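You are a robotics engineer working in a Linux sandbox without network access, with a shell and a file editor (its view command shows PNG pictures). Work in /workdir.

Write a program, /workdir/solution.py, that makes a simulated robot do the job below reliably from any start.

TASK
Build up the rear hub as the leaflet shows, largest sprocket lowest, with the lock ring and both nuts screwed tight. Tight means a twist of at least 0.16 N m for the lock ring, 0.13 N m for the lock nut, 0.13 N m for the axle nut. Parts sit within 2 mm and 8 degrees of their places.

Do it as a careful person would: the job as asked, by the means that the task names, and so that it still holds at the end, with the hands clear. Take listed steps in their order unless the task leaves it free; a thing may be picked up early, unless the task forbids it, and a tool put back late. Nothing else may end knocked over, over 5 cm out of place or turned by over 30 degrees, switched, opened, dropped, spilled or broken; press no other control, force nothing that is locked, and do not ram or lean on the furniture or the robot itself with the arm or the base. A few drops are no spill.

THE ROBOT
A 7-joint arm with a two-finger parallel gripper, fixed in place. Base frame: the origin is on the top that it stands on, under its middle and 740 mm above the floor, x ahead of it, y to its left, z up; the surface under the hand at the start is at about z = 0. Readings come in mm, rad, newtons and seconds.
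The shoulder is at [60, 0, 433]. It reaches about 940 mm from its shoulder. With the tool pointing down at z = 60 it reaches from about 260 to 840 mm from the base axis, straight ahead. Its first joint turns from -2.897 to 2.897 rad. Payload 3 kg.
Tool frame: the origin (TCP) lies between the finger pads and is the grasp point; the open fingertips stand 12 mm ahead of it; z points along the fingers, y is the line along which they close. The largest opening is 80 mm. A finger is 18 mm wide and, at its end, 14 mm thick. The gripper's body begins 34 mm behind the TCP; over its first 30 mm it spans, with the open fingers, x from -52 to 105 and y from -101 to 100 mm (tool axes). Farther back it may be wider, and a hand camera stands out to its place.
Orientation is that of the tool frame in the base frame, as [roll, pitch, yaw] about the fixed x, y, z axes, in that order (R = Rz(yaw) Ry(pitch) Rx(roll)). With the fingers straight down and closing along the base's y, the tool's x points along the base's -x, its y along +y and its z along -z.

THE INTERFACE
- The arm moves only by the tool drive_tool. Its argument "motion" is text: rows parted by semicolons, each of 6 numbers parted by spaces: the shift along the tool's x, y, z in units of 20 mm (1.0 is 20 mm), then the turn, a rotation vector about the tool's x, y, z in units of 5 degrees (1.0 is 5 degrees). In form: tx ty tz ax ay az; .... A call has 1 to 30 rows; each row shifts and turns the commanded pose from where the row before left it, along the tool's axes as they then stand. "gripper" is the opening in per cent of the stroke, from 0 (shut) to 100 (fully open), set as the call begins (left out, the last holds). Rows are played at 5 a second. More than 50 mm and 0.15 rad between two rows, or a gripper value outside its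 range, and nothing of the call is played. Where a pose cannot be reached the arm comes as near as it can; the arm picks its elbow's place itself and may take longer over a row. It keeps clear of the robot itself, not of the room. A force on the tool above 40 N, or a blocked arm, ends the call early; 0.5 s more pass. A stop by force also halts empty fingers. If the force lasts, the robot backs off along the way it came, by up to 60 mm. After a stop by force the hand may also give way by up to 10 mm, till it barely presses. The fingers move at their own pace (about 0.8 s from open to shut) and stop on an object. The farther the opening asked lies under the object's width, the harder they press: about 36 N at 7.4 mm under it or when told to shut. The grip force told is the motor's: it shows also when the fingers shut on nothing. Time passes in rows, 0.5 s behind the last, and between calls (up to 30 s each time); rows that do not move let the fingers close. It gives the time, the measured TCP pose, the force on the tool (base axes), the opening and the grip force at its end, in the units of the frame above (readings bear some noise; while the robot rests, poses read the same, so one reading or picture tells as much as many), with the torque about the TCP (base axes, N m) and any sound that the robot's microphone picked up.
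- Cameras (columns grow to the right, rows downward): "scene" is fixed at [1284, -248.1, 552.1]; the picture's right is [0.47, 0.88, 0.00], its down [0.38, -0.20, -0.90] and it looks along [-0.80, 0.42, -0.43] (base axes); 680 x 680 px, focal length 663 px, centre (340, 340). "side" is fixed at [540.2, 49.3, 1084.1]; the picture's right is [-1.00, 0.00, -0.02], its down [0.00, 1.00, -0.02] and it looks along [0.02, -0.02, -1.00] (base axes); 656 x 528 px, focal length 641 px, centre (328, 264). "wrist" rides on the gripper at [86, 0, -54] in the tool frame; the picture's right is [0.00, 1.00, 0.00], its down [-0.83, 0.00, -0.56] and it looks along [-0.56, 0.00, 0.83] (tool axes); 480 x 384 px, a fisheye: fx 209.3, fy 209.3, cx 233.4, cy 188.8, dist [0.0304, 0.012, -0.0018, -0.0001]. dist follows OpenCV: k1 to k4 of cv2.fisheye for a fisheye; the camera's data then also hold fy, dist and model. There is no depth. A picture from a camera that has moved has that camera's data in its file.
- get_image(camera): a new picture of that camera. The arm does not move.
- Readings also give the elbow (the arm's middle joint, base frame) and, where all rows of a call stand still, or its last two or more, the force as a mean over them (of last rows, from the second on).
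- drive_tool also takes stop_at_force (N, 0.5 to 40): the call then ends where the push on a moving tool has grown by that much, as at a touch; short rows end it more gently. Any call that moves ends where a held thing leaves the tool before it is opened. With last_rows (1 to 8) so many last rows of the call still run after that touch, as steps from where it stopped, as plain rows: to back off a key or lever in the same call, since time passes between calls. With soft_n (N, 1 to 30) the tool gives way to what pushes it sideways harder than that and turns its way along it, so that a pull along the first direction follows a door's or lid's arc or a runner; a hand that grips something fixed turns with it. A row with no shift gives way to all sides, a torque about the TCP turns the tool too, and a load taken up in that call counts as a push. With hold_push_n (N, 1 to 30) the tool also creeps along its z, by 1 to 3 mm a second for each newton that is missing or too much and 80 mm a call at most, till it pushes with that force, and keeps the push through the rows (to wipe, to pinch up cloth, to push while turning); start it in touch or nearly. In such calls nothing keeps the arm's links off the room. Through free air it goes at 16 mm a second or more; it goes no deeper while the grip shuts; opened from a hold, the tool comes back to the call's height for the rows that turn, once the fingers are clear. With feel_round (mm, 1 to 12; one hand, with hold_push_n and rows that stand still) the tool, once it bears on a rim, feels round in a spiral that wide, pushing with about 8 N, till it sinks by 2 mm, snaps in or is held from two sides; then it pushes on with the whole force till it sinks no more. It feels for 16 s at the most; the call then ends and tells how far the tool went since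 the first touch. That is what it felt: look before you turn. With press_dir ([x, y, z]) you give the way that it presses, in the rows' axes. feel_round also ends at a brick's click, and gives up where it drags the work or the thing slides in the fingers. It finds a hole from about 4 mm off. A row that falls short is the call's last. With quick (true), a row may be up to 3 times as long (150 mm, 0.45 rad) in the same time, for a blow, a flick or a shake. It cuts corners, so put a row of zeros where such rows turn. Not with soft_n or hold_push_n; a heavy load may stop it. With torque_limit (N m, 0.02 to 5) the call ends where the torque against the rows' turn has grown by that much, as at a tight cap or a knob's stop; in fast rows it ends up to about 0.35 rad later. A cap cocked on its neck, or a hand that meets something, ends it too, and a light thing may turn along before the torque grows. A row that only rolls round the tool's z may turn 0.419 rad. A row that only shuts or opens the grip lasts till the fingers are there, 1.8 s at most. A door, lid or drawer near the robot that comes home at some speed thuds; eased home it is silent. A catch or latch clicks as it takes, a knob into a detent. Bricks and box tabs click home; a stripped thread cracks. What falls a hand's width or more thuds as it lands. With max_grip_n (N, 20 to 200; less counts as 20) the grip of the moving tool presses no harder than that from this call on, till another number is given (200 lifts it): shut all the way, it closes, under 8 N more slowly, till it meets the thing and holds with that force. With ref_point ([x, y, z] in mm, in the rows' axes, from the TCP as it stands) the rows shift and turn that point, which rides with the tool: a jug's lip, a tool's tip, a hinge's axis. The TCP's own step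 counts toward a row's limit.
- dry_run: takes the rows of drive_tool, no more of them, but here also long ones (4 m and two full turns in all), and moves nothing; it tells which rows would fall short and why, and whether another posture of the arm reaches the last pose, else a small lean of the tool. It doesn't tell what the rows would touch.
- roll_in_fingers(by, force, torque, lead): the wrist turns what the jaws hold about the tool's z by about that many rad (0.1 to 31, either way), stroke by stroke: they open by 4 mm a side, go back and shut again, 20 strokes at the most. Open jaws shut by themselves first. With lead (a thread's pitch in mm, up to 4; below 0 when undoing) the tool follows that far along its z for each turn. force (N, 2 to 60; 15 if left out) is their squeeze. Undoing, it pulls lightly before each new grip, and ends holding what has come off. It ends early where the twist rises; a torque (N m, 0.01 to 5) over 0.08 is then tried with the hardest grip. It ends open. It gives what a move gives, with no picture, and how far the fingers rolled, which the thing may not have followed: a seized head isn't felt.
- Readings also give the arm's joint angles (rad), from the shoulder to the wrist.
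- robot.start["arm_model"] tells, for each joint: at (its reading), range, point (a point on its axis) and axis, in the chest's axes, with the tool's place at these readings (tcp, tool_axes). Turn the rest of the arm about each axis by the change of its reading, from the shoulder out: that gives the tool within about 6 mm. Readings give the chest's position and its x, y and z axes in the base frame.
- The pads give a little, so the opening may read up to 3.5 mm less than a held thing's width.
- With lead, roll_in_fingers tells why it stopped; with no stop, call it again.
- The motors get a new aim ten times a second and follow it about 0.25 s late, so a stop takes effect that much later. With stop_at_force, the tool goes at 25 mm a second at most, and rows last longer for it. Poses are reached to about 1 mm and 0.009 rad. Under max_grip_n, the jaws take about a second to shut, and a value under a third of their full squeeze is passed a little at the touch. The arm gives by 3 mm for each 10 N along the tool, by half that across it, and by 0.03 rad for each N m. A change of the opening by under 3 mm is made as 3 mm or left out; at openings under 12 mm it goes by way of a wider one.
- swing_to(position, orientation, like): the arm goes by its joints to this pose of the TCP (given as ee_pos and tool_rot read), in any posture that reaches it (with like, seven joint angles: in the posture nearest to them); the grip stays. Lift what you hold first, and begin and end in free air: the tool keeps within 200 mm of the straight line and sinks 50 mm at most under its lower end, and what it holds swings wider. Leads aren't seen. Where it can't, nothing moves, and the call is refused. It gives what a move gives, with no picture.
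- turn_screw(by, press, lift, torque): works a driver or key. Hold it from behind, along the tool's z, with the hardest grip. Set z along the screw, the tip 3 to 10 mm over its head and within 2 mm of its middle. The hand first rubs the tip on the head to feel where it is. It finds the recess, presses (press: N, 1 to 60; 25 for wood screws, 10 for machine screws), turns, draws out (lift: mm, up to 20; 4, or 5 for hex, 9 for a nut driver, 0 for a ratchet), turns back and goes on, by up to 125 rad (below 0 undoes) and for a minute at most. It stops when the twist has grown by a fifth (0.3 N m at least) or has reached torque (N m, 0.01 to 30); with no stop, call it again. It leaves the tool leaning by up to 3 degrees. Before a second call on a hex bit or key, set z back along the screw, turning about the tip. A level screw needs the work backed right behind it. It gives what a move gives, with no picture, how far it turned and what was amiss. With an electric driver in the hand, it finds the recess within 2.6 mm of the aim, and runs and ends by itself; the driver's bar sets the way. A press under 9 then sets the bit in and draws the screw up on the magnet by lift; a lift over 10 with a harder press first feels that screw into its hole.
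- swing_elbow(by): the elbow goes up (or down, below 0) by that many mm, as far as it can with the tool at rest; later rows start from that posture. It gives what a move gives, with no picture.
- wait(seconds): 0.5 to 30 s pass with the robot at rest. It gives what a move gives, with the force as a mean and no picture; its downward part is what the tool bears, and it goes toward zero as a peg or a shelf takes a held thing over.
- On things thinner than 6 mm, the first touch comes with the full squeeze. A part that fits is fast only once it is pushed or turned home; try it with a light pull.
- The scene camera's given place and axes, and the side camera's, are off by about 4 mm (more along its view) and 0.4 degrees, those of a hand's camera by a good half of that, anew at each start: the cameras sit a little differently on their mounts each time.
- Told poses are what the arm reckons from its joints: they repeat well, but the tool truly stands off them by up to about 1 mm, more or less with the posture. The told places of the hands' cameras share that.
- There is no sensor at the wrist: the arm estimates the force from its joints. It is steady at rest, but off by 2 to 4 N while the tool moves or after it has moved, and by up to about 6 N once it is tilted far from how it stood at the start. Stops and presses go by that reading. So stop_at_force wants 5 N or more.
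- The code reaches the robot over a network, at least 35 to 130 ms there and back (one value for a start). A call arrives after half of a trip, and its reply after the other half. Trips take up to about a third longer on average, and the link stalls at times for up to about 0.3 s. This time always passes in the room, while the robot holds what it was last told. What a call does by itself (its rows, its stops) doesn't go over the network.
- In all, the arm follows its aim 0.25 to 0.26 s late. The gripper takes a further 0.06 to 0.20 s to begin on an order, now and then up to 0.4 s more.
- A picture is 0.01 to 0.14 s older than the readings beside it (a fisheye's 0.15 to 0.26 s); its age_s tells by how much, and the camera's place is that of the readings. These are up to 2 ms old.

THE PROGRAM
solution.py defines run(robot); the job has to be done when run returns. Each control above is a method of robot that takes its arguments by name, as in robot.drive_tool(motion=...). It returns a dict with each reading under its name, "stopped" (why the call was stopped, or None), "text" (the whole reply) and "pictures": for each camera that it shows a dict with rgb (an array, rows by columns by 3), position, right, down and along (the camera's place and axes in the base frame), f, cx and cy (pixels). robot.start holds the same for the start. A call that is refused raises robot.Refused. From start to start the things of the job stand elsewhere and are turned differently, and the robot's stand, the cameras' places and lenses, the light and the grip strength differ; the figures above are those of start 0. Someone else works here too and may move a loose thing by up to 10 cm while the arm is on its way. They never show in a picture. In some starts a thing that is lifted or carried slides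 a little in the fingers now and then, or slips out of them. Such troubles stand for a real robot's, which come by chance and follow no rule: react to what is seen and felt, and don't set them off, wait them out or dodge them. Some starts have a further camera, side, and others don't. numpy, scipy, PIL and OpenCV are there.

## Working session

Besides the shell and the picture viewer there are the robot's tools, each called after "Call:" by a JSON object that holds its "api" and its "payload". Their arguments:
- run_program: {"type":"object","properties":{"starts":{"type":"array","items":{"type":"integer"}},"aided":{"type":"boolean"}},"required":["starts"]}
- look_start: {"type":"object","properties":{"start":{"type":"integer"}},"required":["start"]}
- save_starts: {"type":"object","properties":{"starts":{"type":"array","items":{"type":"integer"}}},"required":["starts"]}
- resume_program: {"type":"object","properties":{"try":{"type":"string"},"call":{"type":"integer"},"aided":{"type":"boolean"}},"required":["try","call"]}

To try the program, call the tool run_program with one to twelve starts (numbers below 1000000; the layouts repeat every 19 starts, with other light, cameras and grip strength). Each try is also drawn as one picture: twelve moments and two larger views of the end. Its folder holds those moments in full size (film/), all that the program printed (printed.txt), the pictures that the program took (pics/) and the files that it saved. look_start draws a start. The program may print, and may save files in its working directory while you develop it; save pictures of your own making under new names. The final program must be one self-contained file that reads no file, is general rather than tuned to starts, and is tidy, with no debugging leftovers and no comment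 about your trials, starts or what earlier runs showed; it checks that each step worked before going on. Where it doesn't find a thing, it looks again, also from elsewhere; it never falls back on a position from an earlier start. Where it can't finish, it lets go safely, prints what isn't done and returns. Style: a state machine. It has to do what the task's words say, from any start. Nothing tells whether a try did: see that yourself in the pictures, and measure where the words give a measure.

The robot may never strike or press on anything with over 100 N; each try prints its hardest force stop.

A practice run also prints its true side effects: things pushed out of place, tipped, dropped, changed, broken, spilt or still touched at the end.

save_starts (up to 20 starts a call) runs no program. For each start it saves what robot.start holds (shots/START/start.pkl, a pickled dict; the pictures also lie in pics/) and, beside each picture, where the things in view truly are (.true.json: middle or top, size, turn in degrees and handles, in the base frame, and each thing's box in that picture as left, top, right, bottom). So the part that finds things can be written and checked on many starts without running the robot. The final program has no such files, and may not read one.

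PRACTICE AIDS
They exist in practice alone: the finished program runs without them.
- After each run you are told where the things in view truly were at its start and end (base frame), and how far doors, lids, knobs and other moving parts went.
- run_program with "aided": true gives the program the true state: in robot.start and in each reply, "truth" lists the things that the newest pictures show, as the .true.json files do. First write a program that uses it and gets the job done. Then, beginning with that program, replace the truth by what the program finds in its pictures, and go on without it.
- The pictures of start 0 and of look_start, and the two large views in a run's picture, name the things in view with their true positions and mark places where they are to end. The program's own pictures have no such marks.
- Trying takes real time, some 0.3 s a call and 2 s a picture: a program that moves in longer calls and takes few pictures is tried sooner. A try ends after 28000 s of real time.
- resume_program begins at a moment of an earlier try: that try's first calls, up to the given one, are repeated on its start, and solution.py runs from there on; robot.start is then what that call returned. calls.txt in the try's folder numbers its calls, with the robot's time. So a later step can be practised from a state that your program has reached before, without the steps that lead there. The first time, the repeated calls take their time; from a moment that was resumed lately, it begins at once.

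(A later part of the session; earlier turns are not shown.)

```bash
cd /workdir && cat src/60_job.py | sed -n 420,830p
```

```text
    def is_pinched(self):
        """Whether a disc is held by its faces."""
        return self.part.disc and self.width < 3

    def close_on(self, width, lift):
        """Shut the fingers on so much of the part, and lift it."""
        arm, part = self.arm, self.part
        self.width, self.misfits, self.doubts = width, 0, 0
        arm.grip(width - 2.8 if part.soft else 0, 3)
        note('gripped', arm.opening, arm.reply['finger_force'], (inverse(arm.T) @ part.pose)[:3, 3])
        if not self.holding():
            raise Trouble('the fingers have missed the %s' % part.name)
        held = inverse(arm.T) @ part.pose
        if self.is_pinched():
            held = pose(held[:3, 3] * (1, 0, 1), axes(np.sign(held[1, 2]) * EY, held[:3, 0]))
        elif width > part.radius:
            held[1, 3] = 0
        self.held, part.pose = held, None
        self.furnish()
        arm.load, arm.level = load_balls(part, held), self.is_pinched()
        arm.rise(lift, 5)

    def pinch_plate(self):
        arm, part = self.arm, self.part
        options = []
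        for flip, off in itertools.product((1, -1), (0, -15, 15, -25, 25)):
            grip = face_grip(part, bearing(part.pose[2, :2]) + off, flip)
            T, across = part.pose @ grip, part.pose[:3, 2]
            poses = [shifted(T, 32 * EZ + side * 65 * across) for side in (-1, 1)] + [shifted(T, 32 * EZ), T, shifted(T, 110 * EZ)]
            if self.room.hand_clearance(poses, hand_balls(18), (part.name,)).min() > 3:
                options.append((abs(off) / 50, poses, grip))
        _, poses, grip = arm.choose(options)
        arm.go(poses)
        pictures = [arm.look()]
        arm.move(poses[1], rest=1, opening=18)
        pictures.append(arm.look())
        T = self.aim_at(pictures, (1.5, 1.5, 1, 1, 0.3, 2), grip)
        arm.move(shifted(T, 32 * EZ))
        arm.settle(T, 0.35)
        self.close_on(2 * part.below, 110)
        return self.thread_plate

    def rim_reach(self, most):
        """How far the fingertips may stand under the part while it is let onto the splines."""
        floor = max(other.seat + other.above for other in self.stack if other.kind != 'spacer')
        return float(np.clip(157 - floor, 4.2, most))

    def take_across(self, grips, width):
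        """Grip the part across its diameter with the best of the (cost, grip)s."""
        arm, part = self.arm, self.part
        opening = min(80, width + 14)
        rise = 12 + (part.radius if abs(part.pose[2, 2]) < 0.5 else 2)
        options = []
        for cost, grip in grips:
            T = part.pose @ grip
            way = [shifted(T, height * EZ) for height in np.linspace(0, rise, 4)]
            clear = self.room.hand_clearance(way, hand_balls(opening), (part.name,)).min()
            low = self.lowest(0, min(80, width + 8), grip) if clear > 1.5 else None
            if low is not None:
                options.append((cost + 0.1 * max(0, 6 - clear) + 0.1 * max(0, low - max(155, part.seat + 0.5)), [way[-1], T], grip))
        _, poses, grip = arm.choose(options)
        if arm.opening < opening - 3:
            arm.grip(opening)
        arm.go(poses)
        arm.grip(opening)
        arm.settle(self.aim_at([arm.look()], (1.5, 1.5, 0.7, 1, 1, 2), grip), 0.35)
        self.close_on(width, rise)

    def take_cog(self):
        part = self.part
        up = bearing(part.pose[2, :2])
        arounds = [a for a in valleys(part) + 90 if abs((a - up + 180) % 360 - 180) < 25]
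        reach = self.rim_reach(12)
        self.take_across([(abs(lean + 2 * reach - 78) / 60 + abs((a - up + 180) % 360 - 180) / 60, rim_grip(a, lean, reach))
                          for a in arounds for lean in range(50, 76, 5)], 2 * part.radius)
        return self.thread_ring

    def take_spacer(self):
        self.take_across([(abs(lean - 50) / 60 + abs(off) / 200, rim_grip(side + off, lean, self.rim_reach(9)))
                          for side in (90, 270) for off in (0, 15, -15, 30, -30, 45, -45) for lean in (42, 46, 50, 55)], 41)
        return self.thread_ring

    def small_opening(self):
        return 2 * self.part.radius + (10 if self.part.kind == 'nut' else 8)

    def plan_small(self, grips, opening):
        """The way to a small part for the best of the (cost, grip)s, that grip and the opening; None if none will do."""
        arm, part = self.arm, self.part
        balls, whim = hand_balls(opening), 0.15 * max(0, self.setbacks - 1)
        grips = sorted([(cost + RNG.uniform(0, whim), grip) for cost, grip in grips], key=lambda option: option[0])
        for first in range(0, min(len(grips), 150), 30):
            options = []
            for cost, grip in grips[first:first + 30]:
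                T = part.pose @ grip
                hover = T @ pose((0, 0, -40))
                clear = self.room.hand_clearance([between(T, hover, s) for s in (0.1, 0.3, 0.55, 1)], balls, (part.name,)).min()
                for roll, back in ((100, 0), (-100, 0), (50, 0), (-50, 0), (50, 50), (-50, 50), (0, 50)) if clear > 1 else ():
                    aside = hover @ pose((0, 0, -back), turn(EZ, roll))
                    if self.room.hand_clearance([between(hover, aside, s) for s in (0.35, 0.7, 1)], balls).min() > min(6, clear):
                        extra = 0.2 * max(0, 3 - clear) + 30 / (abs(roll) + 40) + back / 200 + 0.1 * gap(aside, arm.T)[1]
                        options.append((cost + extra, [aside, hover, T, shifted(T, 60 * EZ)], grip, opening))
            try:
                return arm.choose(sorted(options, key=lambda option: option[0])[:60])[1:]
            except Trouble:
                continue
        return None

    def hand_room(self, T):
        return self.room.hand_clearance(T, hand_balls(self.arm.opening), (self.part.name,))[0]

    def take_small(self, poses, grip, opening):
        """Look at a small part from two sides and take it, if it lies as it was thought to; tells whether it did."""
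        arm, part = self.arm, self.part
        arm.grip(opening)
        tilt = 0.01 if part.pose[2, 2] > 0.995 else 3
        T = self.aim_at(self.look_twice(poses), (1.5, 1.5, 0.7 + tilt / 3, tilt, tilt, 5 if part.kind == 'nut' else 0.01), grip)
        if self.hand_room(T) < -1.5:
            return False
        arm.approach(T @ pose((0, 0, -25)))
        arm.settle(T, 0.35, -7 * T[:3, 2])
        self.close_on(2 * part.radius, 60)
        return True

    def take_upright(self):
        part, opening = self.part, self.small_opening()
        grips = [(0, grip) for grip in upright_grips(part) if self.arm.kin.stretch(part.pose @ grip) < 0.985
                 and self.room.hand_clearance(part.pose @ grip, hand_balls(opening), (part.name,))[0] > 0.5]
        plan = self.plan_small(grips, opening) if part.pose[2, 2] > 0.995 else None
        if plan is None:
            return self.take_slanted
        return self.carry if self.take_small(*plan) else self.fetch

    def rate_slanted(self, opening, offset):
        """(cost, grip)s for the small part as it lies, each as deep as there is room, the hand offset along its jaws."""
        part, grips = self.part, []
        shut = hand_balls(2 * part.radius)
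        balls = np.vstack([hand_balls(opening), shut[np.abs(shut[:, 2] - 4) < 8]])
        for shallow in slanted_grips(part):
            deeper = np.array([shallow @ pose((0, 0, reach)) for reach in np.arange(-1, 7.1, 0.5)])
            stretch = self.arm.kin.stretch(part.pose @ deeper[6])
            if stretch > 0.995 or pad_overlap(part, deeper[-1]) < 1.5:
                continue
            clear = self.room.hand_clearance(part.pose @ deeper @ pose((0, offset, 0)), balls, (part.name,))
            options = [(4 * max(0, 1 - pad_overlap(part, grip) / 5) + abs(inverse(grip)[0, 3]) / 12 + off_flats(part, grip) / 2
                        + 20 * max(0, stretch - 0.96) + standing_pose(part, grip, shut)[0], grip @ pose((0, offset, 0)))
                       for grip in deeper[np.cumprod(clear > 0.8).astype(bool)][::-4] if pad_overlap(part, grip) > 1.5]
            grips += [min(options, key=lambda option: option[0])] if options else []
        return grips

    def take_slanted(self):
        """Take a small part that lies tilted, on its side or far out, to stand it on the board.
        Where there is no room for the hand over it, the wide open jaws gather it in from one side."""
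        part, opening = self.part, self.small_opening()
        plan = self.plan_small(self.rate_slanted(opening, 0), opening)
        if plan is None:
            plan = self.plan_small([grip for side in (-1, 1) for grip in self.rate_slanted(80, side * (36.5 - part.radius))], 80)
        if plan is None:
            return self.shove
        return self.stand_up if self.take_small(*plan) else self.fetch

    def rate_leaned(self, grip_at, leans, pressing=False):
        """(cost, grip)s from all round a thin part, each reaching as far under it as there is room; their width and opening.
        Where there is no room under the part, pressing fingertips bear on the ground."""
        part, rated = self.part, []
        across = grip_at is diameter_grip
        width = 2 * part.radius if across else part.radius - 16.4
        opening, most = min(80, width + (8 if across else 10)), self.rim_reach(7) if across and not part.small else 4.5
        reaches, balls = np.r_[np.linspace(most, 3.5, 3), part.below + 1.7], hand_balls(opening)
        for towards, side, lean in itertools.product(valleys(part), (90,) if across else (90, -90), leans):
            grips = np.array([grip_at(part, towards, side, lean, reach) for reach in reaches])
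            tools = part.pose @ grips
            tools[-1, 2, 3] += 3
            free = np.flatnonzero(self.room.hand_clearance(tools, balls, (part.name,)) > (1.5, 1.5, 1.5, 0.5 if pressing else np.inf))
            stretch = self.arm.kin.stretch(tools[0])
            if len(free) and stretch < 0.995:
                rated.append(((0, 0.1, 0.3, 0.8)[free[0]] + abs(lean - leans[0]) / 30 + 10 * max(0, stretch - 0.9), grips[free[0]]))
        return rated, width, opening

    def rate_pinches(self):
        part = self.part
        grips = [face_grip(part, around, flip) for around in range(0, 360, 10) for flip in (1, -1)]
        clear = self.room.hand_clearance(part.pose @ np.array(grips), hand_balls(14), (part.name,))
        return [(1 + (part.pose @ grip)[2, 2], grip) for grip, room in zip(grips, clear) if room > 2], 2 * part.below, 14

    def fallen_grips(self):
        """The kinds of grip for a thin part that has left its holder, the most useful first."""
        part, leaned, upright = self.part, (45, 53, 60, 38), (0, 10, -10, 20, -20, 30)
        if part.kind in ('cog', 'spacer'):
            yield self.rate_leaned(diameter_grip, leaned[:3])
        if part.disc:
            yield self.rate_pinches()
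        if part.kind == 'plate':
            yield self.rate_leaned(edge_grip, leaned)
        else:
            yield self.rate_leaned(diameter_grip, upright, True)
        if not part.small:
            yield self.rate_leaned(edge_grip, upright, True)
        if part.disc:
            yield self.rate_leaned(edge_grip, leaned, True)

    def take_fallen(self):
        """Take a disc, a spacer or the washer as it lies; every third time, with the next best kind of grip."""
        arm, part = self.arm, self.part
        self.grabs += 1
        plans = ((self.plan_small(grips, opening), width, opening) for grips, width, opening in self.fallen_grips())
        plans = list(itertools.islice((found for found in plans if found[0]), 1 + (self.grabs % 3 == 0)))
        if not plans:
            return self.shove
        plan, width, opening = plans[-1]
        note('fallen', len(plans), width)
        arm.grip(opening)
        T = self.aim_at(self.look_twice(plan[0]), (1.5, 1.5, 1, 2, 2, 2 if part.disc else 0.01), plan[1])
        note('grip', plan[1][:3, 3], plan[1][:3, 2], 'tool z', T[:3, 2])
        if self.hand_room(T) < -4.5:
            return self.take_fallen
        arm.approach(T @ pose((0, 0, -25)))
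        last_way = -3.5 * T[:3, 2] if width < 3 else 3.5 * EZ
        arm.settle(shifted(T, last_way), 0.35, -7 * T[:3, 2])
        stopped = arm.drive(shifted(arm.aim, -last_way), step=1, stop_at_force=6)
        note('touch', stopped, arm.T[:3, 3] - T[:3, 3], arm.reply['force'])
        self.close_on(width, 90 if T[2, 3] > 100 else 60)
        return self.carry

    def shove(self):
        """Push a part that offers no grip towards open ground with the shut fingers."""
        arm, part, options = self.arm, self.part, []
        centre, rim, balls = part.pose[:3, 3], apply(part.pose, circle(part.radius, 0, 24)), hand_balls(0)
        outward, body = unit(centre - apply(self.board, (0, -30, 0))), balls[balls[:, 2] < -30]
        for point in RNG.choice(rim, 2000) if centre[2] < 100 else ():
            way, lean = heading(bearing(centre - point) + RNG.uniform(-65, 65)), RNG.uniform(0, 35)
            R = turn(heading(RNG.uniform(0, 360)), lean) @ turn(EZ, RNG.uniform(0, 360)) @ DOWN
            start = pose(point - 20 * way - 12 * R[:, 2], R)
            low = max(point[2] - 3, ground(apply(inverse(self.board), point)) + 0.8)
            start[2, 3] += low - (apply(start, balls[:, :3])[:, 2] - balls[:, 3]).min()
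            above, end = start @ pose((0, 0, -45)), shifted(start, 40 * way)
            down, along = ([between(start, T, share) for share in (0, 0.25, 0.5, 0.75, 1)] for T in (above, end))
            if (self.room.hand_clearance(along[::-2], balls, (part.name,)).min() > 0.5 and self.room.hand_clearance(down, balls).min() > 0.5
                    and self.room.hand_clearance(along, balls, (part.name,)).min() > 0.5 and self.room.hand_clearance(down + along, body).min() > 5):
                there = np.vstack([rim[::3], centre + circle(30, 105, 8)]) + 30 * way
                crowded = np.clip(15 - self.room.distance(there, ('table', 'board', part.name)), 0, 30).mean()
                options.append((crowded / 4 + 0.3 * way @ outward + lean / 100 + RNG.uniform(0, 0.3), [above, start, end]))
        above, start, end = poses = arm.choose(options)[1]
        arm.grip(0)
        arm.go(poses)
        if not arm.drive(start, step=3, stop_at_force=6):
            arm.drive(end, step=3, stop_at_force=8)
            arm.move(start, step=15)
        arm.move(above)
        part.pose = shifted(part.pose, 0.75 * (end - start)[:3, 3])
        raise Trouble('the %s offers no grip' % part.name)

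    def plan_slot(self, opening):
        """The way down into a free slot with the held disc, and back out of it."""
        arm, part = self.arm, self.part
        up, options = bearing(-self.held[2, :2]), []
        slots = [other for other in self.parts if other.disc and (other is part or other in self.stack)]
        for slot, yaw, off in itertools.product(slots, (0, 180), (0, -15, 15, -30, 30)):
            standing = pose((*slot.home[:2, 3], 9 + part.radius), turn(EZ, yaw) @ turn(EX, 90) @ turn(EZ, 90 - up + off))
            T = self.board @ standing @ inverse(self.held)
            poses = [shifted(T, 45 * EZ), T, T @ pose((0, 0, -35))]
            if self.room.hand_clearance(poses, hand_balls(opening)).min() > 1.5:
                options.append(((slot.radius - part.radius) / 40 + abs(off) / 40 + 0.1 * gap(T, arm.T)[1], poses))
        return arm.choose(options)[1]

    def stand_in_slot(self):
        """Stand a disc that can't be threaded as it is held in a free slot, to take it anew."""
        arm, part = self.arm, self.part
        self.misfits = -1
        if not self.is_pinched():
            self.measure_held([arm.look()])
        opening = min(80, self.width + 10)
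        poses = self.plan_slot(opening)
        arm.go(poses)
        T, across, height, error = poses[1], self.board[:3, 1], 28, 0.0
        foot = (T @ self.held)[:3, 3] - part.radius * EZ
        untried = []
        for _ in range(40):
            untried = untried or sorted(np.arange(-3.6, 3.7, 0.3), key=abs)
            shift = untried[0] - error
            arm.move(shifted(arm.aim, 3 * EZ), shifted(T, shift * across + height * EZ))
            arm.push(height + 4, 5)
            reached, height = (apply(arm.T @ inverse(T), foot) - foot) @ across, arm.T[2, 3] - T[2, 3] + 3
            note('slot', untried[0], reached, height - 3, arm.reply['force'], arm.opening)
            if height < 14.5:
                break
            untried, error = [place for place in untried if abs(place - reached) > 0.18], (error + reached - shift) / 2
        else:
            arm.move(poses[0])
            raise Trouble('the %s does not go into a slot' % part.name)
        part.pose = arm.T @ self.held
        arm.grip(opening)
        self.let_go()
        arm.move(arm.aim @ pose((0, 0, -35)), step=15)
        return self.locate

    def stages(self):
        """(cost, point of the board)s where the held part can be laid down: the thin ones go on top of holders."""
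        part = self.part
        if not part.small:
            blocks = [(0.2 * i, (*other.home[:2, 3], 25)) for i, other in enumerate(self.parts[:2]) if other in self.stack]
            return blocks + [(0.1, (x, 40.5, 28)) for x in (147.5, 222.5) if part.kind == 'plate']
        points = apply(self.board, [(x, y, 16) for x, y in STAGES])
        return [(max(0, 60 - room) / 30, (x, y, BOARD_TOP))
                for (x, y), point, room in zip(STAGES, points, self.room.distance(points, ('table', 'board')))
                if room > 35 and self.arm.kin.stretch(pose(point, DOWN)) < 0.95]

    def stand_up(self):
        """Set the held part down on its base at a place where it can be taken well."""
        arm, part = self.arm, self.part
        _, tool = standing_pose(part, inverse(self.held), hand_balls(arm.opening))
        opening, options = min(80, self.width + 13), []
        for (cost, point), yaw in itertools.product(self.stages(), range(0, 360, 30)):
            T = self.board @ pose(point, turn(EZ, yaw)) @ tool
            clear = self.room.hand_clearance([shifted(T, height * EZ) for height in (5, 20, 40)], hand_balls(opening))
            if clear.min() > 4:
                options.append((cost + np.dot(gap(T, arm.T), (0.002, 0.1)) + max(0, 25 - clear[-1]) / 25, [shifted(T, 40 * EZ), T]))
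        above, T = arm.choose(options)[1]
        arm.go([above, T])
        arm.settle(shifted(T, 4 * EZ), 0.5)
        stopped = arm.push(4.5, 5, 1)
        note('set down', stopped, arm.T[:3, 3] - T[:3, 3])
        laid = arm.T @ self.held
        arm.grip(opening)
        self.let_go()
        arm.rise(35)
        self.presses += 1
        if not part.small:
            part.pose = laid
            return self.locate
        if not self.identify(laid[:3, 3], [part]) or self.presses > 4:
            raise Trouble('the %s does not stand where it was put' % part.name)
        return self.fetch

    def carry(self):
        """Go on with what is in the hand."""
        part = self.part
        lean = angle_between(self.held[:3, 2], -EZ)
        if self.doubts > 1 or self.misfits > 4:
            return self.put_aside
        if part.small:
            return self.onto_axle if lean < 5.7 else self.stand_up
        if self.is_pinched():
            return self.thread_plate if part.kind == 'plate' and self.misfits < 1 else self.stand_in_slot
        if lean < 34.5:
            return self.stand_up
        return self.stand_in_slot if part.disc and (self.width < part.radius or self.misfits > 1) else self.thread_ring

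    def let_go(self):
        self.held, self.arm.load, self.arm.level = None, np.zeros((0, 4)), False

    # ------------------------------------------------------------ states: onto the axle

    def measure_small(self, picture):
        """Where a small part sits in the fingers; its size is left free, so that it tells nothing of the depth.
        Tells whether it is there at all: the jaws hardly feel the soft seal."""
        part, held = self.part, self.held

        def place(x):
            return pose(held[:3, 3] + x[:3], rotmat(np.radians(x[3:6])) @ held[:3, :3])

        sight = Sight(picture, part.shape, lambda x: picture.tool @ place(x) @ np.diag([1 + x[6]] * 3 + [1]), self.blockers(picture, part.name))
        spin = 4 if part.kind == 'nut' else 0.01
        close, wide = (Fit([sight], (0.3 * size, 0.5, 0.7 * size, 1, 2 * size, spin, 0.03), search=3000) for size in (1, 4))
        note('held', close, place(close.x)[:3, 3])
        note('wide', wide, place(wide.x)[:3, 3])
        if wide.score > max(0.35, close.score + 0.08):
            self.held = place(wide.x * (1, 0, 1, 0, 1, 1, 0))
        elif close.score > 0.3:
            self.held = place(close.x * (1, 0, 1, 0, 0, 1, 0))
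        return not part.soft or self.arm.reply['finger_force'] > 1.5 or max(close.score, wide.score) > 0.25

    def onto_axle(self):
        """Bring a small part over the axle's tip, and look at both."""
        arm, part = self.arm, self.part
        above, options = TIP + part.below + 5, []
        for phase, roll in itertools.product(range(0, 360, 30), (-90, 90)):
            poses = [self.tool_for(above, phase + roll), self.tool_for(above, phase), self.tool_for(part.seat, phase)]
            options.append((0.1 * gap(poses[0], arm.T)[1], poses, phase))
        _, poses, part.phase = arm.choose(options)
        pictures = self.look_twice(poses)
        self.measure_hub(pictures)
        if not self.measure_small(pictures[-1]):
            raise Trouble('the %s is not in the hand' % part.name)
        return self.slide_on

    def slide_on(self):
        """Push the part down the axle; where it lands on the tip, feel round for it."""
        arm, part = self.arm, self.part
        into_freehub = part.seat < COLLAR
        entry = (RIM if into_freehub else TIP) + part.below
        if into_freehub:
            arm.move(self.tool_for(TIP + part.below + 5, part.phase), self.tool_for(entry + 8, part.phase), step=20)
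        arm.settle(self.tool_for(entry + 2.5, part.phase))
        stopped = arm.push(entry + 3.5 - part.seat)
        note('pushed', stopped, self.held_on_hub(), 'entry', entry, 'seat', part.seat, arm.reply['force'], arm.opening)
        if self.held_on_hub()[2] > entry + (1.5 if into_freehub else -4):
            arm.feel(3 + min(self.setbacks, 2))
            note('felt', self.held_on_hub(), arm.reply['stopped'][:60])
            if self.held_on_hub()[2] > entry + (1.5 if into_freehub else -3):
                raise Trouble('the %s does not go on' % part.name)
        part.pose = arm.T @ self.held
        arm.grip(self.small_opening())
        self.let_go()
        on_thread = part.twist and part.pose[2, 3] - self.hub[2, 3] < part.seat + 9
        return self.screw_down if on_thread else self.check_on_axle

    def over_axle(self, height):
        """The tool pointing down the axle with its fingertips at this height, rolled as it is now."""
        return pose(apply(self.hub, (0, 0, height + 12)), axes(-EZ, self.arm.aim[:3, 0]))

    def screw_down(self):
```

```bash
cd /workdir && cat src/60_job.py | sed -n 830,1220p
```

```text
    def screw_down(self):
        """Run the ring or nut down its thread until the twist rises, and tighten it well past what is asked.
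        Jaws that slip over a tight nut's corners roll on without a stop."""
        arm, part = self.arm, self.part
        height, reach = part.pose[2, 3] - self.hub[2, 3], min(part.below, part.above) - 1.5
        felt, why = 0, ''
        for _ in range(8):
            arm.settle(self.over_axle(max(height, part.seat) - reach), 0.5, 2 * EZ)
            firm = 'twist' in why
            rolled, why = arm.roll(0.6, 40, part.twist + 0.14) if firm else arm.roll(15, 15, part.twist + 0.05)
            note('rolled', rolled, why, 'height', height, 'tcp', apply(inverse(self.hub), arm.T[:3, 3]))
            height -= rolled * THREAD_PITCH / (2 * np.pi)
            felt += 'twist' in why
            if felt == 2 or 'nothing' in why or (felt and not firm and not why):
                break
        part.tight = felt > 0
        return self.check_on_axle

    def find_on_axle(self, picture):
        """(score, height) of a small part on the axle: on its seat unless it shows clearly higher up."""
        part, found = self.part, []
        blockers = self.blockers(picture, part.name)
        for height, spin in itertools.product(np.arange(part.seat, TIP + part.below, 2.5), (0, 20, 40) if part.kind == 'nut' else (0,)):
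            start = self.hub @ pose((0, 0, height), turn(EZ, spin))
            tilt = 0.5 if height == part.seat else 4
            fit = Fit([Sight(picture, part.shape, lambda x, T=start: T @ nudge(x), blockers)], (0.2, 0.2, 1, tilt, tilt, 8), search=400, rounds=2)
            found.append((fit.score + 0.06 * (height == part.seat), height + fit.x[2]))
        note('on axle', max(found), np.array([f[0] for f in found]))
        return max(found)

    def check_on_axle(self):
        arm, part = self.arm, self.part
        arm.grip(max(arm.opening, 45))
        arm.move(self.over_axle(TIP + 8), step=25, rest=1)
        picture = arm.look()
        part.pose = self.hub @ pose((0, 0, part.seat))
        self.furnish()
        self.measure_hub([picture])
        score, height = self.find_on_axle(picture)
        if score < 0.38:
            raise Trouble('the %s is not on the axle' % part.name)
        part.pose = self.hub @ pose((0, 0, height))
        if height < part.seat + 1.5 and (part.tight or not part.twist):
            return self.count_in
        self.presses += 1
        if self.presses > 4:
            raise Trouble('the %s does not go home' % part.name)
        return self.screw_down if part.twist else self.press_down_axle

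    def press_down_axle(self):
        """Push a part that has caught on the axle down, a fingertip on either side."""
        arm, part = self.arm, self.part
        arm.grip(13)
        arm.settle(self.over_axle(TIP + 3))
        arm.push(TIP + 4 - part.seat - part.above, 10)
        return self.check_on_axle

    def count_in(self):
        self.stack.append(self.part)
        self.furnish()
        return self.next_part

    # ------------------------------------------------------------ states: onto the freehub

    def tool_for(self, height, phase, x=0.0, y=0.0):
        """The tool pose that puts the held part on the hub's axis at this height."""
        return self.hub @ pose((x, y, height), turn(EZ, phase)) @ inverse(self.held)

    def lowest(self, phase, opening, grip=None):
        """The least height to which the open hand can bring the part."""
        heights = np.arange(RIM + 2, max(self.part.seat, 140), -0.5)
        T = self.hub @ pose(R=turn(EZ, phase)) @ (inverse(self.held) if grip is None else grip)
        clear = self.room.hand_clearance([shifted(T, height * EZ) for height in heights], hand_balls(opening))
        free = np.cumprod(clear > 0.6).astype(bool)
        return heights[free][-1] if free[0] else None

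    def plan_threading(self, opening, before, after):
        """Choose from which side the hand brings the part; before and after are its offsets (tool frame)."""
        part, options = self.part, []
        for phase in np.arange(0, 360, SPLINE if part.teeth else 20):
            low = self.lowest(phase, opening)
            if low is not None:
                above, deep = self.tool_for(TIP + 12, phase), self.tool_for(low, phase)
                poses = [above @ pose(before), above, deep, deep @ pose(after), shifted(deep @ pose(after), 70 * EZ)]
                options.append((0.1 * max(0, low - 155) + 0.1 * gap(above, self.arm.T)[1], poses, phase))
        _, poses, part.phase = self.arm.choose(options)
        self.arm.go(poses)

    def held_on_hub(self):
        """Where the held part's origin is in the hub's frame."""
        return apply(inverse(self.hub), (self.arm.T @ self.held)[:3, 3])

    def work_onto_splines(self, low):
        """Push the held part down the freehub; where it catches, circle and twist it under a light load."""
        arm, part = self.arm, self.part
        arm.settle(self.tool_for(RIM + 3, part.phase))
        slack = arm.aim @ inverse(arm.T)
        x = y = 0.0
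        for size in (1.0, 1.4, 1.4, 1.9, 1.9, 2.5, 2.5, None):
            here = self.held_on_hub()
            stopped = arm.push(here[2] + 0.5 - low)
            here = self.held_on_hub()
            note('   ->', stopped, here, 'low', low, arm.reply['force'])
            if here[2] < low + 0.8 or here[2] < 154:
                return
            if size is None:
                break
            if here[2] < RIM - 1.8:
                x, y, size = here[0], here[1], 0.5
            spiral = [(*heading(40 * i)[:2] * size * min(1, i / 12), 0) for i in range(1, 20)]
            twists = [(0, 0, share * (1.5 + size)) for share in (0.5, 1, 0.5, 0, -0.5, -1, -0.5, 0)] if part.teeth else [(0, 0, 0)]
            arm.drive(*[slack @ self.tool_for(here[2] - 1.0, part.phase + spin, x + dx, y + dy)
                        for dx, dy, spin in spiral + twists], stop_at_force=12)
            note('   wiggle', self.held_on_hub(), arm.reply['force'], arm.opening)
        if here[2] > 156.5:
            raise Trouble('the %s does not go on' % part.name)

    def thread_plate(self):
        arm, part = self.arm, self.part
        after = (0, 0, -26)
        self.plan_threading(1.8, (-47, 0, -37), after)
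        pictures = [arm.look()]
        arm.move(self.tool_for(TIP + 12, part.phase), rest=1)
        pictures.append(arm.look())
        self.measure_hub(pictures)
        arm.move(self.tool_for(TIP + 12, part.phase), self.tool_for(RIM + 8, part.phase), step=25, rest=1)
        pictures.append(arm.look())
        self.measure_hub(pictures)
        self.work_onto_splines(max(self.lowest(part.phase, 1.8), 150))
        arm.grip(5.5)
        released = arm.aim
        if arm.drive(released @ pose(after), step=8):
            arm.move(released @ pose(after), step=8)
        over = shifted(released @ pose((0, 0, -10)), 22 * EZ)
        arm.move(shifted(arm.aim, 22 * EZ), over, opening=1, rest=1)
        stopped = arm.drive(shifted(over, (self.hub[2, 3] + part.seat + 18 - over[2, 3]) * EZ), step=4, stop_at_force=8)
        note('tap', stopped, arm.T[2, 3] - part.seat)
        arm.move(shifted(released @ pose((0, 0, -20)), 45 * EZ), rest=1)
        return self.check_seat

    def measure_held(self, pictures):
        """Where the part sits in the fingers: it may have turned or tipped there. Tells by how many degrees."""
        part, held = self.part, self.held
        spin, search = (3, 2000) if part.disc else (0.1, 4000)

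        def bias(start):
            return -np.degrees(gap(held, start)[1]) / 1500

        starts = [turned(held, EZ, a) for a in part.spins]
        score, found = self.best_fit(pictures, starts, (1.5, 1.5, 1, 3, 3, spin), bias, search=search)
        if score < (0.42 if part.disc else 0.65):
            starts = [turned(turned(held, held[1, :3], tilt), EZ, a) for tilt in range(-40, 41, 10) for a in part.spins]
            picture = pictures[-1]
            slid = DiscFinder(part, [picture], [picture_hand(picture)]).search(*slid_guesses(picture.tool, held), 3)
            for T in inverse(picture.tool) @ np.array(slid):
                starts += [turned(pose(T[:3, 3], axes(T[:3, 2], held[:3, 0])), EZ, a) for a in part.spins]
            score, found = max((score, found), self.best_fit(pictures, starts, (2.5, 2.5, 2, 4, 4, spin), bias, search=search),
                               key=lambda result: result[0])
        note('held', score, (inverse(held) @ found)[:3, 3], np.degrees(rotvec(held[:3, :3].T @ found[:3, :3])))
        if score < 0.3:
            self.doubts += 1
            raise Trouble('the %s can not be made out in the hand' % part.name)
        self.held = found
        self.arm.load = load_balls(part, found)
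        return np.degrees(gap(held, found)[1])

    def thread_ring(self):
        arm, part = self.arm, self.part
        opening = min(80, 2 * part.radius + 8)
        back = self.held[:3, :3] @ unit(inverse(self.held)[:3, :3] @ -EZ * (1, 1, 0))
        after = 30 * self.held[:3, 2] + 75 * back
        if self.misfits:
            pictures = [arm.look()]
            self.measure_held(pictures)
            self.held = self.respin(pictures, self.held)
        self.plan_threading(opening, 55 * back, 0 * after)
        pictures = [arm.look()]
        arm.move(self.tool_for(TIP + 12, part.phase), rest=1)
        pictures.append(arm.look())
        slid = self.measure_held(pictures)
        self.measure_hub(pictures)
        if slid > 8:
            self.plan_threading(opening, 0 * back, 0 * back)
        arm.move(self.tool_for(TIP + 12, part.phase), self.tool_for(RIM + 8, part.phase), step=25, rest=1)
        pictures.append(arm.look())
        if self.measure_held(pictures[-1:]) > 8:
            raise Trouble('the %s has shifted in the fingers' % part.name)
        self.measure_hub(pictures)
        self.work_onto_splines(min(self.lowest(part.phase, opening) or RIM, RIM - 0.5))
        arm.grip(opening)
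        arm.move(shifted(arm.aim, 25 * EZ), arm.aim @ pose(after), rest=1)
        return self.check_seat

    def find_on_freehub(self, pictures):
        """The part's pose in the hub's frame, on its seat or caught higher up; None if it is not there."""
        part, fits = self.part, []
        blockers = [self.blockers(picture, part.name) for picture in pictures]
        for height in np.arange(part.seat, RIM + 4, 3.0):
            start = self.hub @ pose((0, 0, height), turn(EZ, part.phase))
            tilt = 1.0 if height == part.seat else 5.0
            sights = [Sight(picture, part.shape, lambda x, T=start: T @ nudge(x), solids) for picture, solids in zip(pictures, blockers)]
            fits.append(Fit(sights, (0.4, 0.4, 1.2, tilt, tilt, 1.5), search=600, rounds=2, most=400))
        best = max(fits, key=lambda fit: fit.score)
        note('seat', best, np.array([fit.score for fit in fits]))
        return inverse(self.hub) @ best.sights[0].place(best.x) if best.score > (0.28 if part.disc else 0.55) else None

    def find_on_rim(self, pictures):
        """The part's pose in the hub's frame, if it lies cocked or off centre on the freehub's rim, or hangs from it."""
        part = self.part
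        lies = [pose(RIM * EZ)] + [pose(off * heading(a) + (RIM + 0.5 - tilt / 11) * EZ, turn(heading(a + 90), tilt))
                                   for off, tilt in ((1, 14), (2, 28), (6, 9), (6, 24), (4, 38), (6, 49)) for a in range(0, 360, 30)]
        starts = [turned(self.hub @ T, EZ, part.phase + spin) for T in lies for spin in sorted(part.spins, key=abs)[:3]]
        _, found = self.best_fit(pictures, starts, (2, 2, 2, 5, 5, 3), search=800, rounds=2, most=300)
        score, found = self.best_fit(pictures, [turned(found, EZ, spin) for spin in part.spins], (1, 1, 1, 2, 2, 2))
        return inverse(self.hub) @ found if score > (0.35 if part.disc else 0.55) else None

    def check_seat(self):
        arm, part = self.arm, self.part
        self.let_go()
        picture = arm.look()
        part.pose = self.hub @ pose((0, 0, part.seat))
        self.furnish()
        self.measure_hub([picture])
        found = self.find_on_freehub([picture])
        if found is None:
            raise Trouble('the %s is not on its splines' % part.name)
        return self.judge_seat(found)

    def judge_seat(self, found):
        """The state that follows for a part in this pose on the hub."""
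        part, off_centre = self.part, np.hypot(*found[:2, 3]) > 3.5
        part.pose = self.hub @ found
        self.furnish()
        if found[2, 3] < part.seat + (1.6 if part.seat < 155 else 1.0) and not off_centre:
            return self.count_in
        self.presses += 1
        if self.presses > 12:
            raise Trouble('the %s does not go home' % part.name)
        regrip = self.presses % 3 > 0 if off_centre else self.presses % 3 == 0
        return self.take_fallen if regrip and found[2, 3] > 153 else self.press_down

    def press_down(self):
        """Push a part that has caught on the splines down, one finger on its high side."""
        arm, part = self.arm, self.part
        found, opening = inverse(self.hub) @ part.pose, 36.5
        options = []
        for around, lean in itertools.product(range(0, 360, 15), (45, 55)):
            R = rim_grip(around, lean, 5)[:3, :3]
            tips = pose(-R @ (-9, 0, 12), R)
            above, deep = (self.hub @ shifted(tips, height * EZ) for height in (RIM + 14, part.seat + part.above))
            if self.room.hand_clearance([above, shifted(deep, 3 * EZ)], hand_balls(opening), (part.name,)).min() > 0.5:
                options.append((abs(unit(found[:2, 2]) @ heading(around)[:2]), [above, deep], None))
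        _, (above, deep), _ = arm.choose(options)
        arm.grip(opening)
        arm.go([above, deep])
        stopped = arm.drive(deep, step=3, stop_at_force=14)
        note('press', stopped, arm.T[2, 3] - deep[2, 3])
        arm.move(shifted(arm.aim, 1.5 * EZ))
        arm.grip(50)
        arm.move(above, rest=1)
        return self.check_seat

    # ------------------------------------------------------------ states: when a step has failed

    def recover(self):
        """Get the hand into the open, and go on from where the part really is."""
        arm, part = self.arm, self.part
        if part is None:
            return self.survey
        arm.grip(None)
        if self.held is not None and self.holding() and (not part.soft or self.measure_small(arm.look())):
            self.misfits += 1
            if np.hypot(*self.held_on_hub()[:2]) < 15:
                arm.move(shifted(arm.aim, max(0, TIP + part.below + 10 - self.held_on_hub()[2]) * EZ), step=10)
            self.follow_hub()
            return self.carry
        if self.held is not None:
            part.pose = arm.T @ self.held
        self.let_go()
        arm.grip(max(arm.opening, min(80, self.width + 12)))
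        if np.linalg.norm((arm.T - self.hub)[:2, 3]) > 70:
            arm.rise(120 - arm.aim[2, 3])
        self.lose_sight()
        self.follow_hub()
        return self.locate

    def lose_sight(self):
        if self.part.pose is not None:
            self.last, self.part.pose = self.part.pose, None
        self.furnish()

    def was_at_hub(self):
        return self.last is not None and bool(np.linalg.norm((self.last - self.hub)[:2, 3]) < 70)

    def look_at_hub(self, side=0, far=85):
        """A picture of the hub's top from aslant above; the side counts from where the camera is."""
        top = apply(self.hub, (0, 0, RIM))
        near = bearing(self.arm.T[:3, 3] + 80 * self.arm.T[:3, 0] - top) + side
        return self.arm.view(top, [top + far * heading(near + a) + 135 * EZ for a in (0, 60, -60, 120, -120, 180)])

    def locate_on_hub(self):
        """The state that follows if the part is somewhere on the hub, else None."""
        arm, part = self.arm, self.part
        pictures = [self.look_at_hub()]
        self.measure_hub(pictures)
        if part.small:
            score, height = self.find_on_axle(pictures[0])
            if score < 0.38:
                return None
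            part.pose = self.hub @ pose((0, 0, height))
            arm.grip(self.small_opening() + 10)
            arm.go([self.over_axle(TIP + 8), self.over_axle(RIM)])
            return self.check_on_axle
        pictures += [self.look_at_hub(120), self.look_at_hub(120, 40)]
        self.measure_hub(pictures)
        found = self.find_on_freehub(pictures)
        found = self.find_on_rim(pictures) if found is None else found
        return None if found is None else self.judge_seat(found)

    def locate(self):
        """The part is not in the hand: look on the hub, where it last was, and in its holder, before searching the bench."""
        part = self.part
        self.lose_sight()
        state = self.was_at_hub() and self.locate_on_hub()
        if state:
            return state
        if part.disc:
            return self.search_disc
        if part.home is not None:
            home = self.board @ part.home
            leaning = [pose(home[:3, 3] + part.radius * (far * heading(a) - 0.27 * EZ), turn(heading(a + 90), 33))
                       for a in range(0, 360, 30) for far in (0.5, 0.95)]
            score, found = self.best_fit(self.look_round(home[:3, 3], (270,)), [home] + leaning, (2.5, 2.5, 2, 6, 6, 0.01),
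                                         lambda start: 0.05 * (start is home))
            if score > 0.55:
                part.pose = found
                self.furnish()
                return self.fetch
        if self.last is not None:
            self.spots.insert(0, (1.0, part.look, self.resting(part, self.last[:3, 3], np.eye(3))[:3, 3]))
        return self.search

    def lay_down(self):
        """Let go of what is still held, as low over a free part of the board as the hand gets."""
        arm, part, options = self.arm, self.part, []
        if self.held is None or not self.holding():
            return
        for (x, y), yaw in itertools.product(STAGES, range(0, 360, 45)):
            lying = self.resting(part, apply(self.board, (x, y + 20, 0)), turn(EZ, yaw) @ (arm.T @ self.held)[:3, :3])
            way = [shifted(lying @ inverse(self.held), height * EZ) for height in range(120, -1, -4)]
            free = np.cumprod(self.room.hand_clearance(way, hand_balls(80)) > 2).sum()
            if free:
                options.append(((len(way) - free) / 5, [way[0], way[free - 1]]))
        above, low = poses = arm.choose(options)[1]
        arm.go(poses)
        arm.push(gap(above, low)[0], 6, 4)

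    def put_aside(self):
        """Lay down a part that can't be used as it is held, to find and take it anew."""
        self.lay_down()
        self.part.pose = self.arm.T @ self.held
        self.open_hand()
        self.arm.rise(60)
        return self.locate

    def open_hand(self):
        self.arm.grip(80 if self.held is not None else None)
        self.let_go()

    def draw_back(self):
        out = self.room.escape(self.arm.aim, self.arm.balls())
        self.arm.move(out)
        self.arm.rise(320 - out[2, 3])

    def finish(self):
        """Leave the hand empty and clear of the work, and tell how the job stands."""
        for step in (self.lay_down, self.open_hand, self.draw_back):
            try:
                step()
            except (Trouble, self.arm.robot.Refused) as trouble:
                print('While ending: %s.' % trouble)
        missing = [part.name for part in self.parts if part not in self.stack]
        print('Not fitted: %s (%s).' % (', '.join(missing), self.trouble) if missing else 'The hub is built up.')


def note(*things):
    pass


def run(robot):
    Job(robot).run()
```

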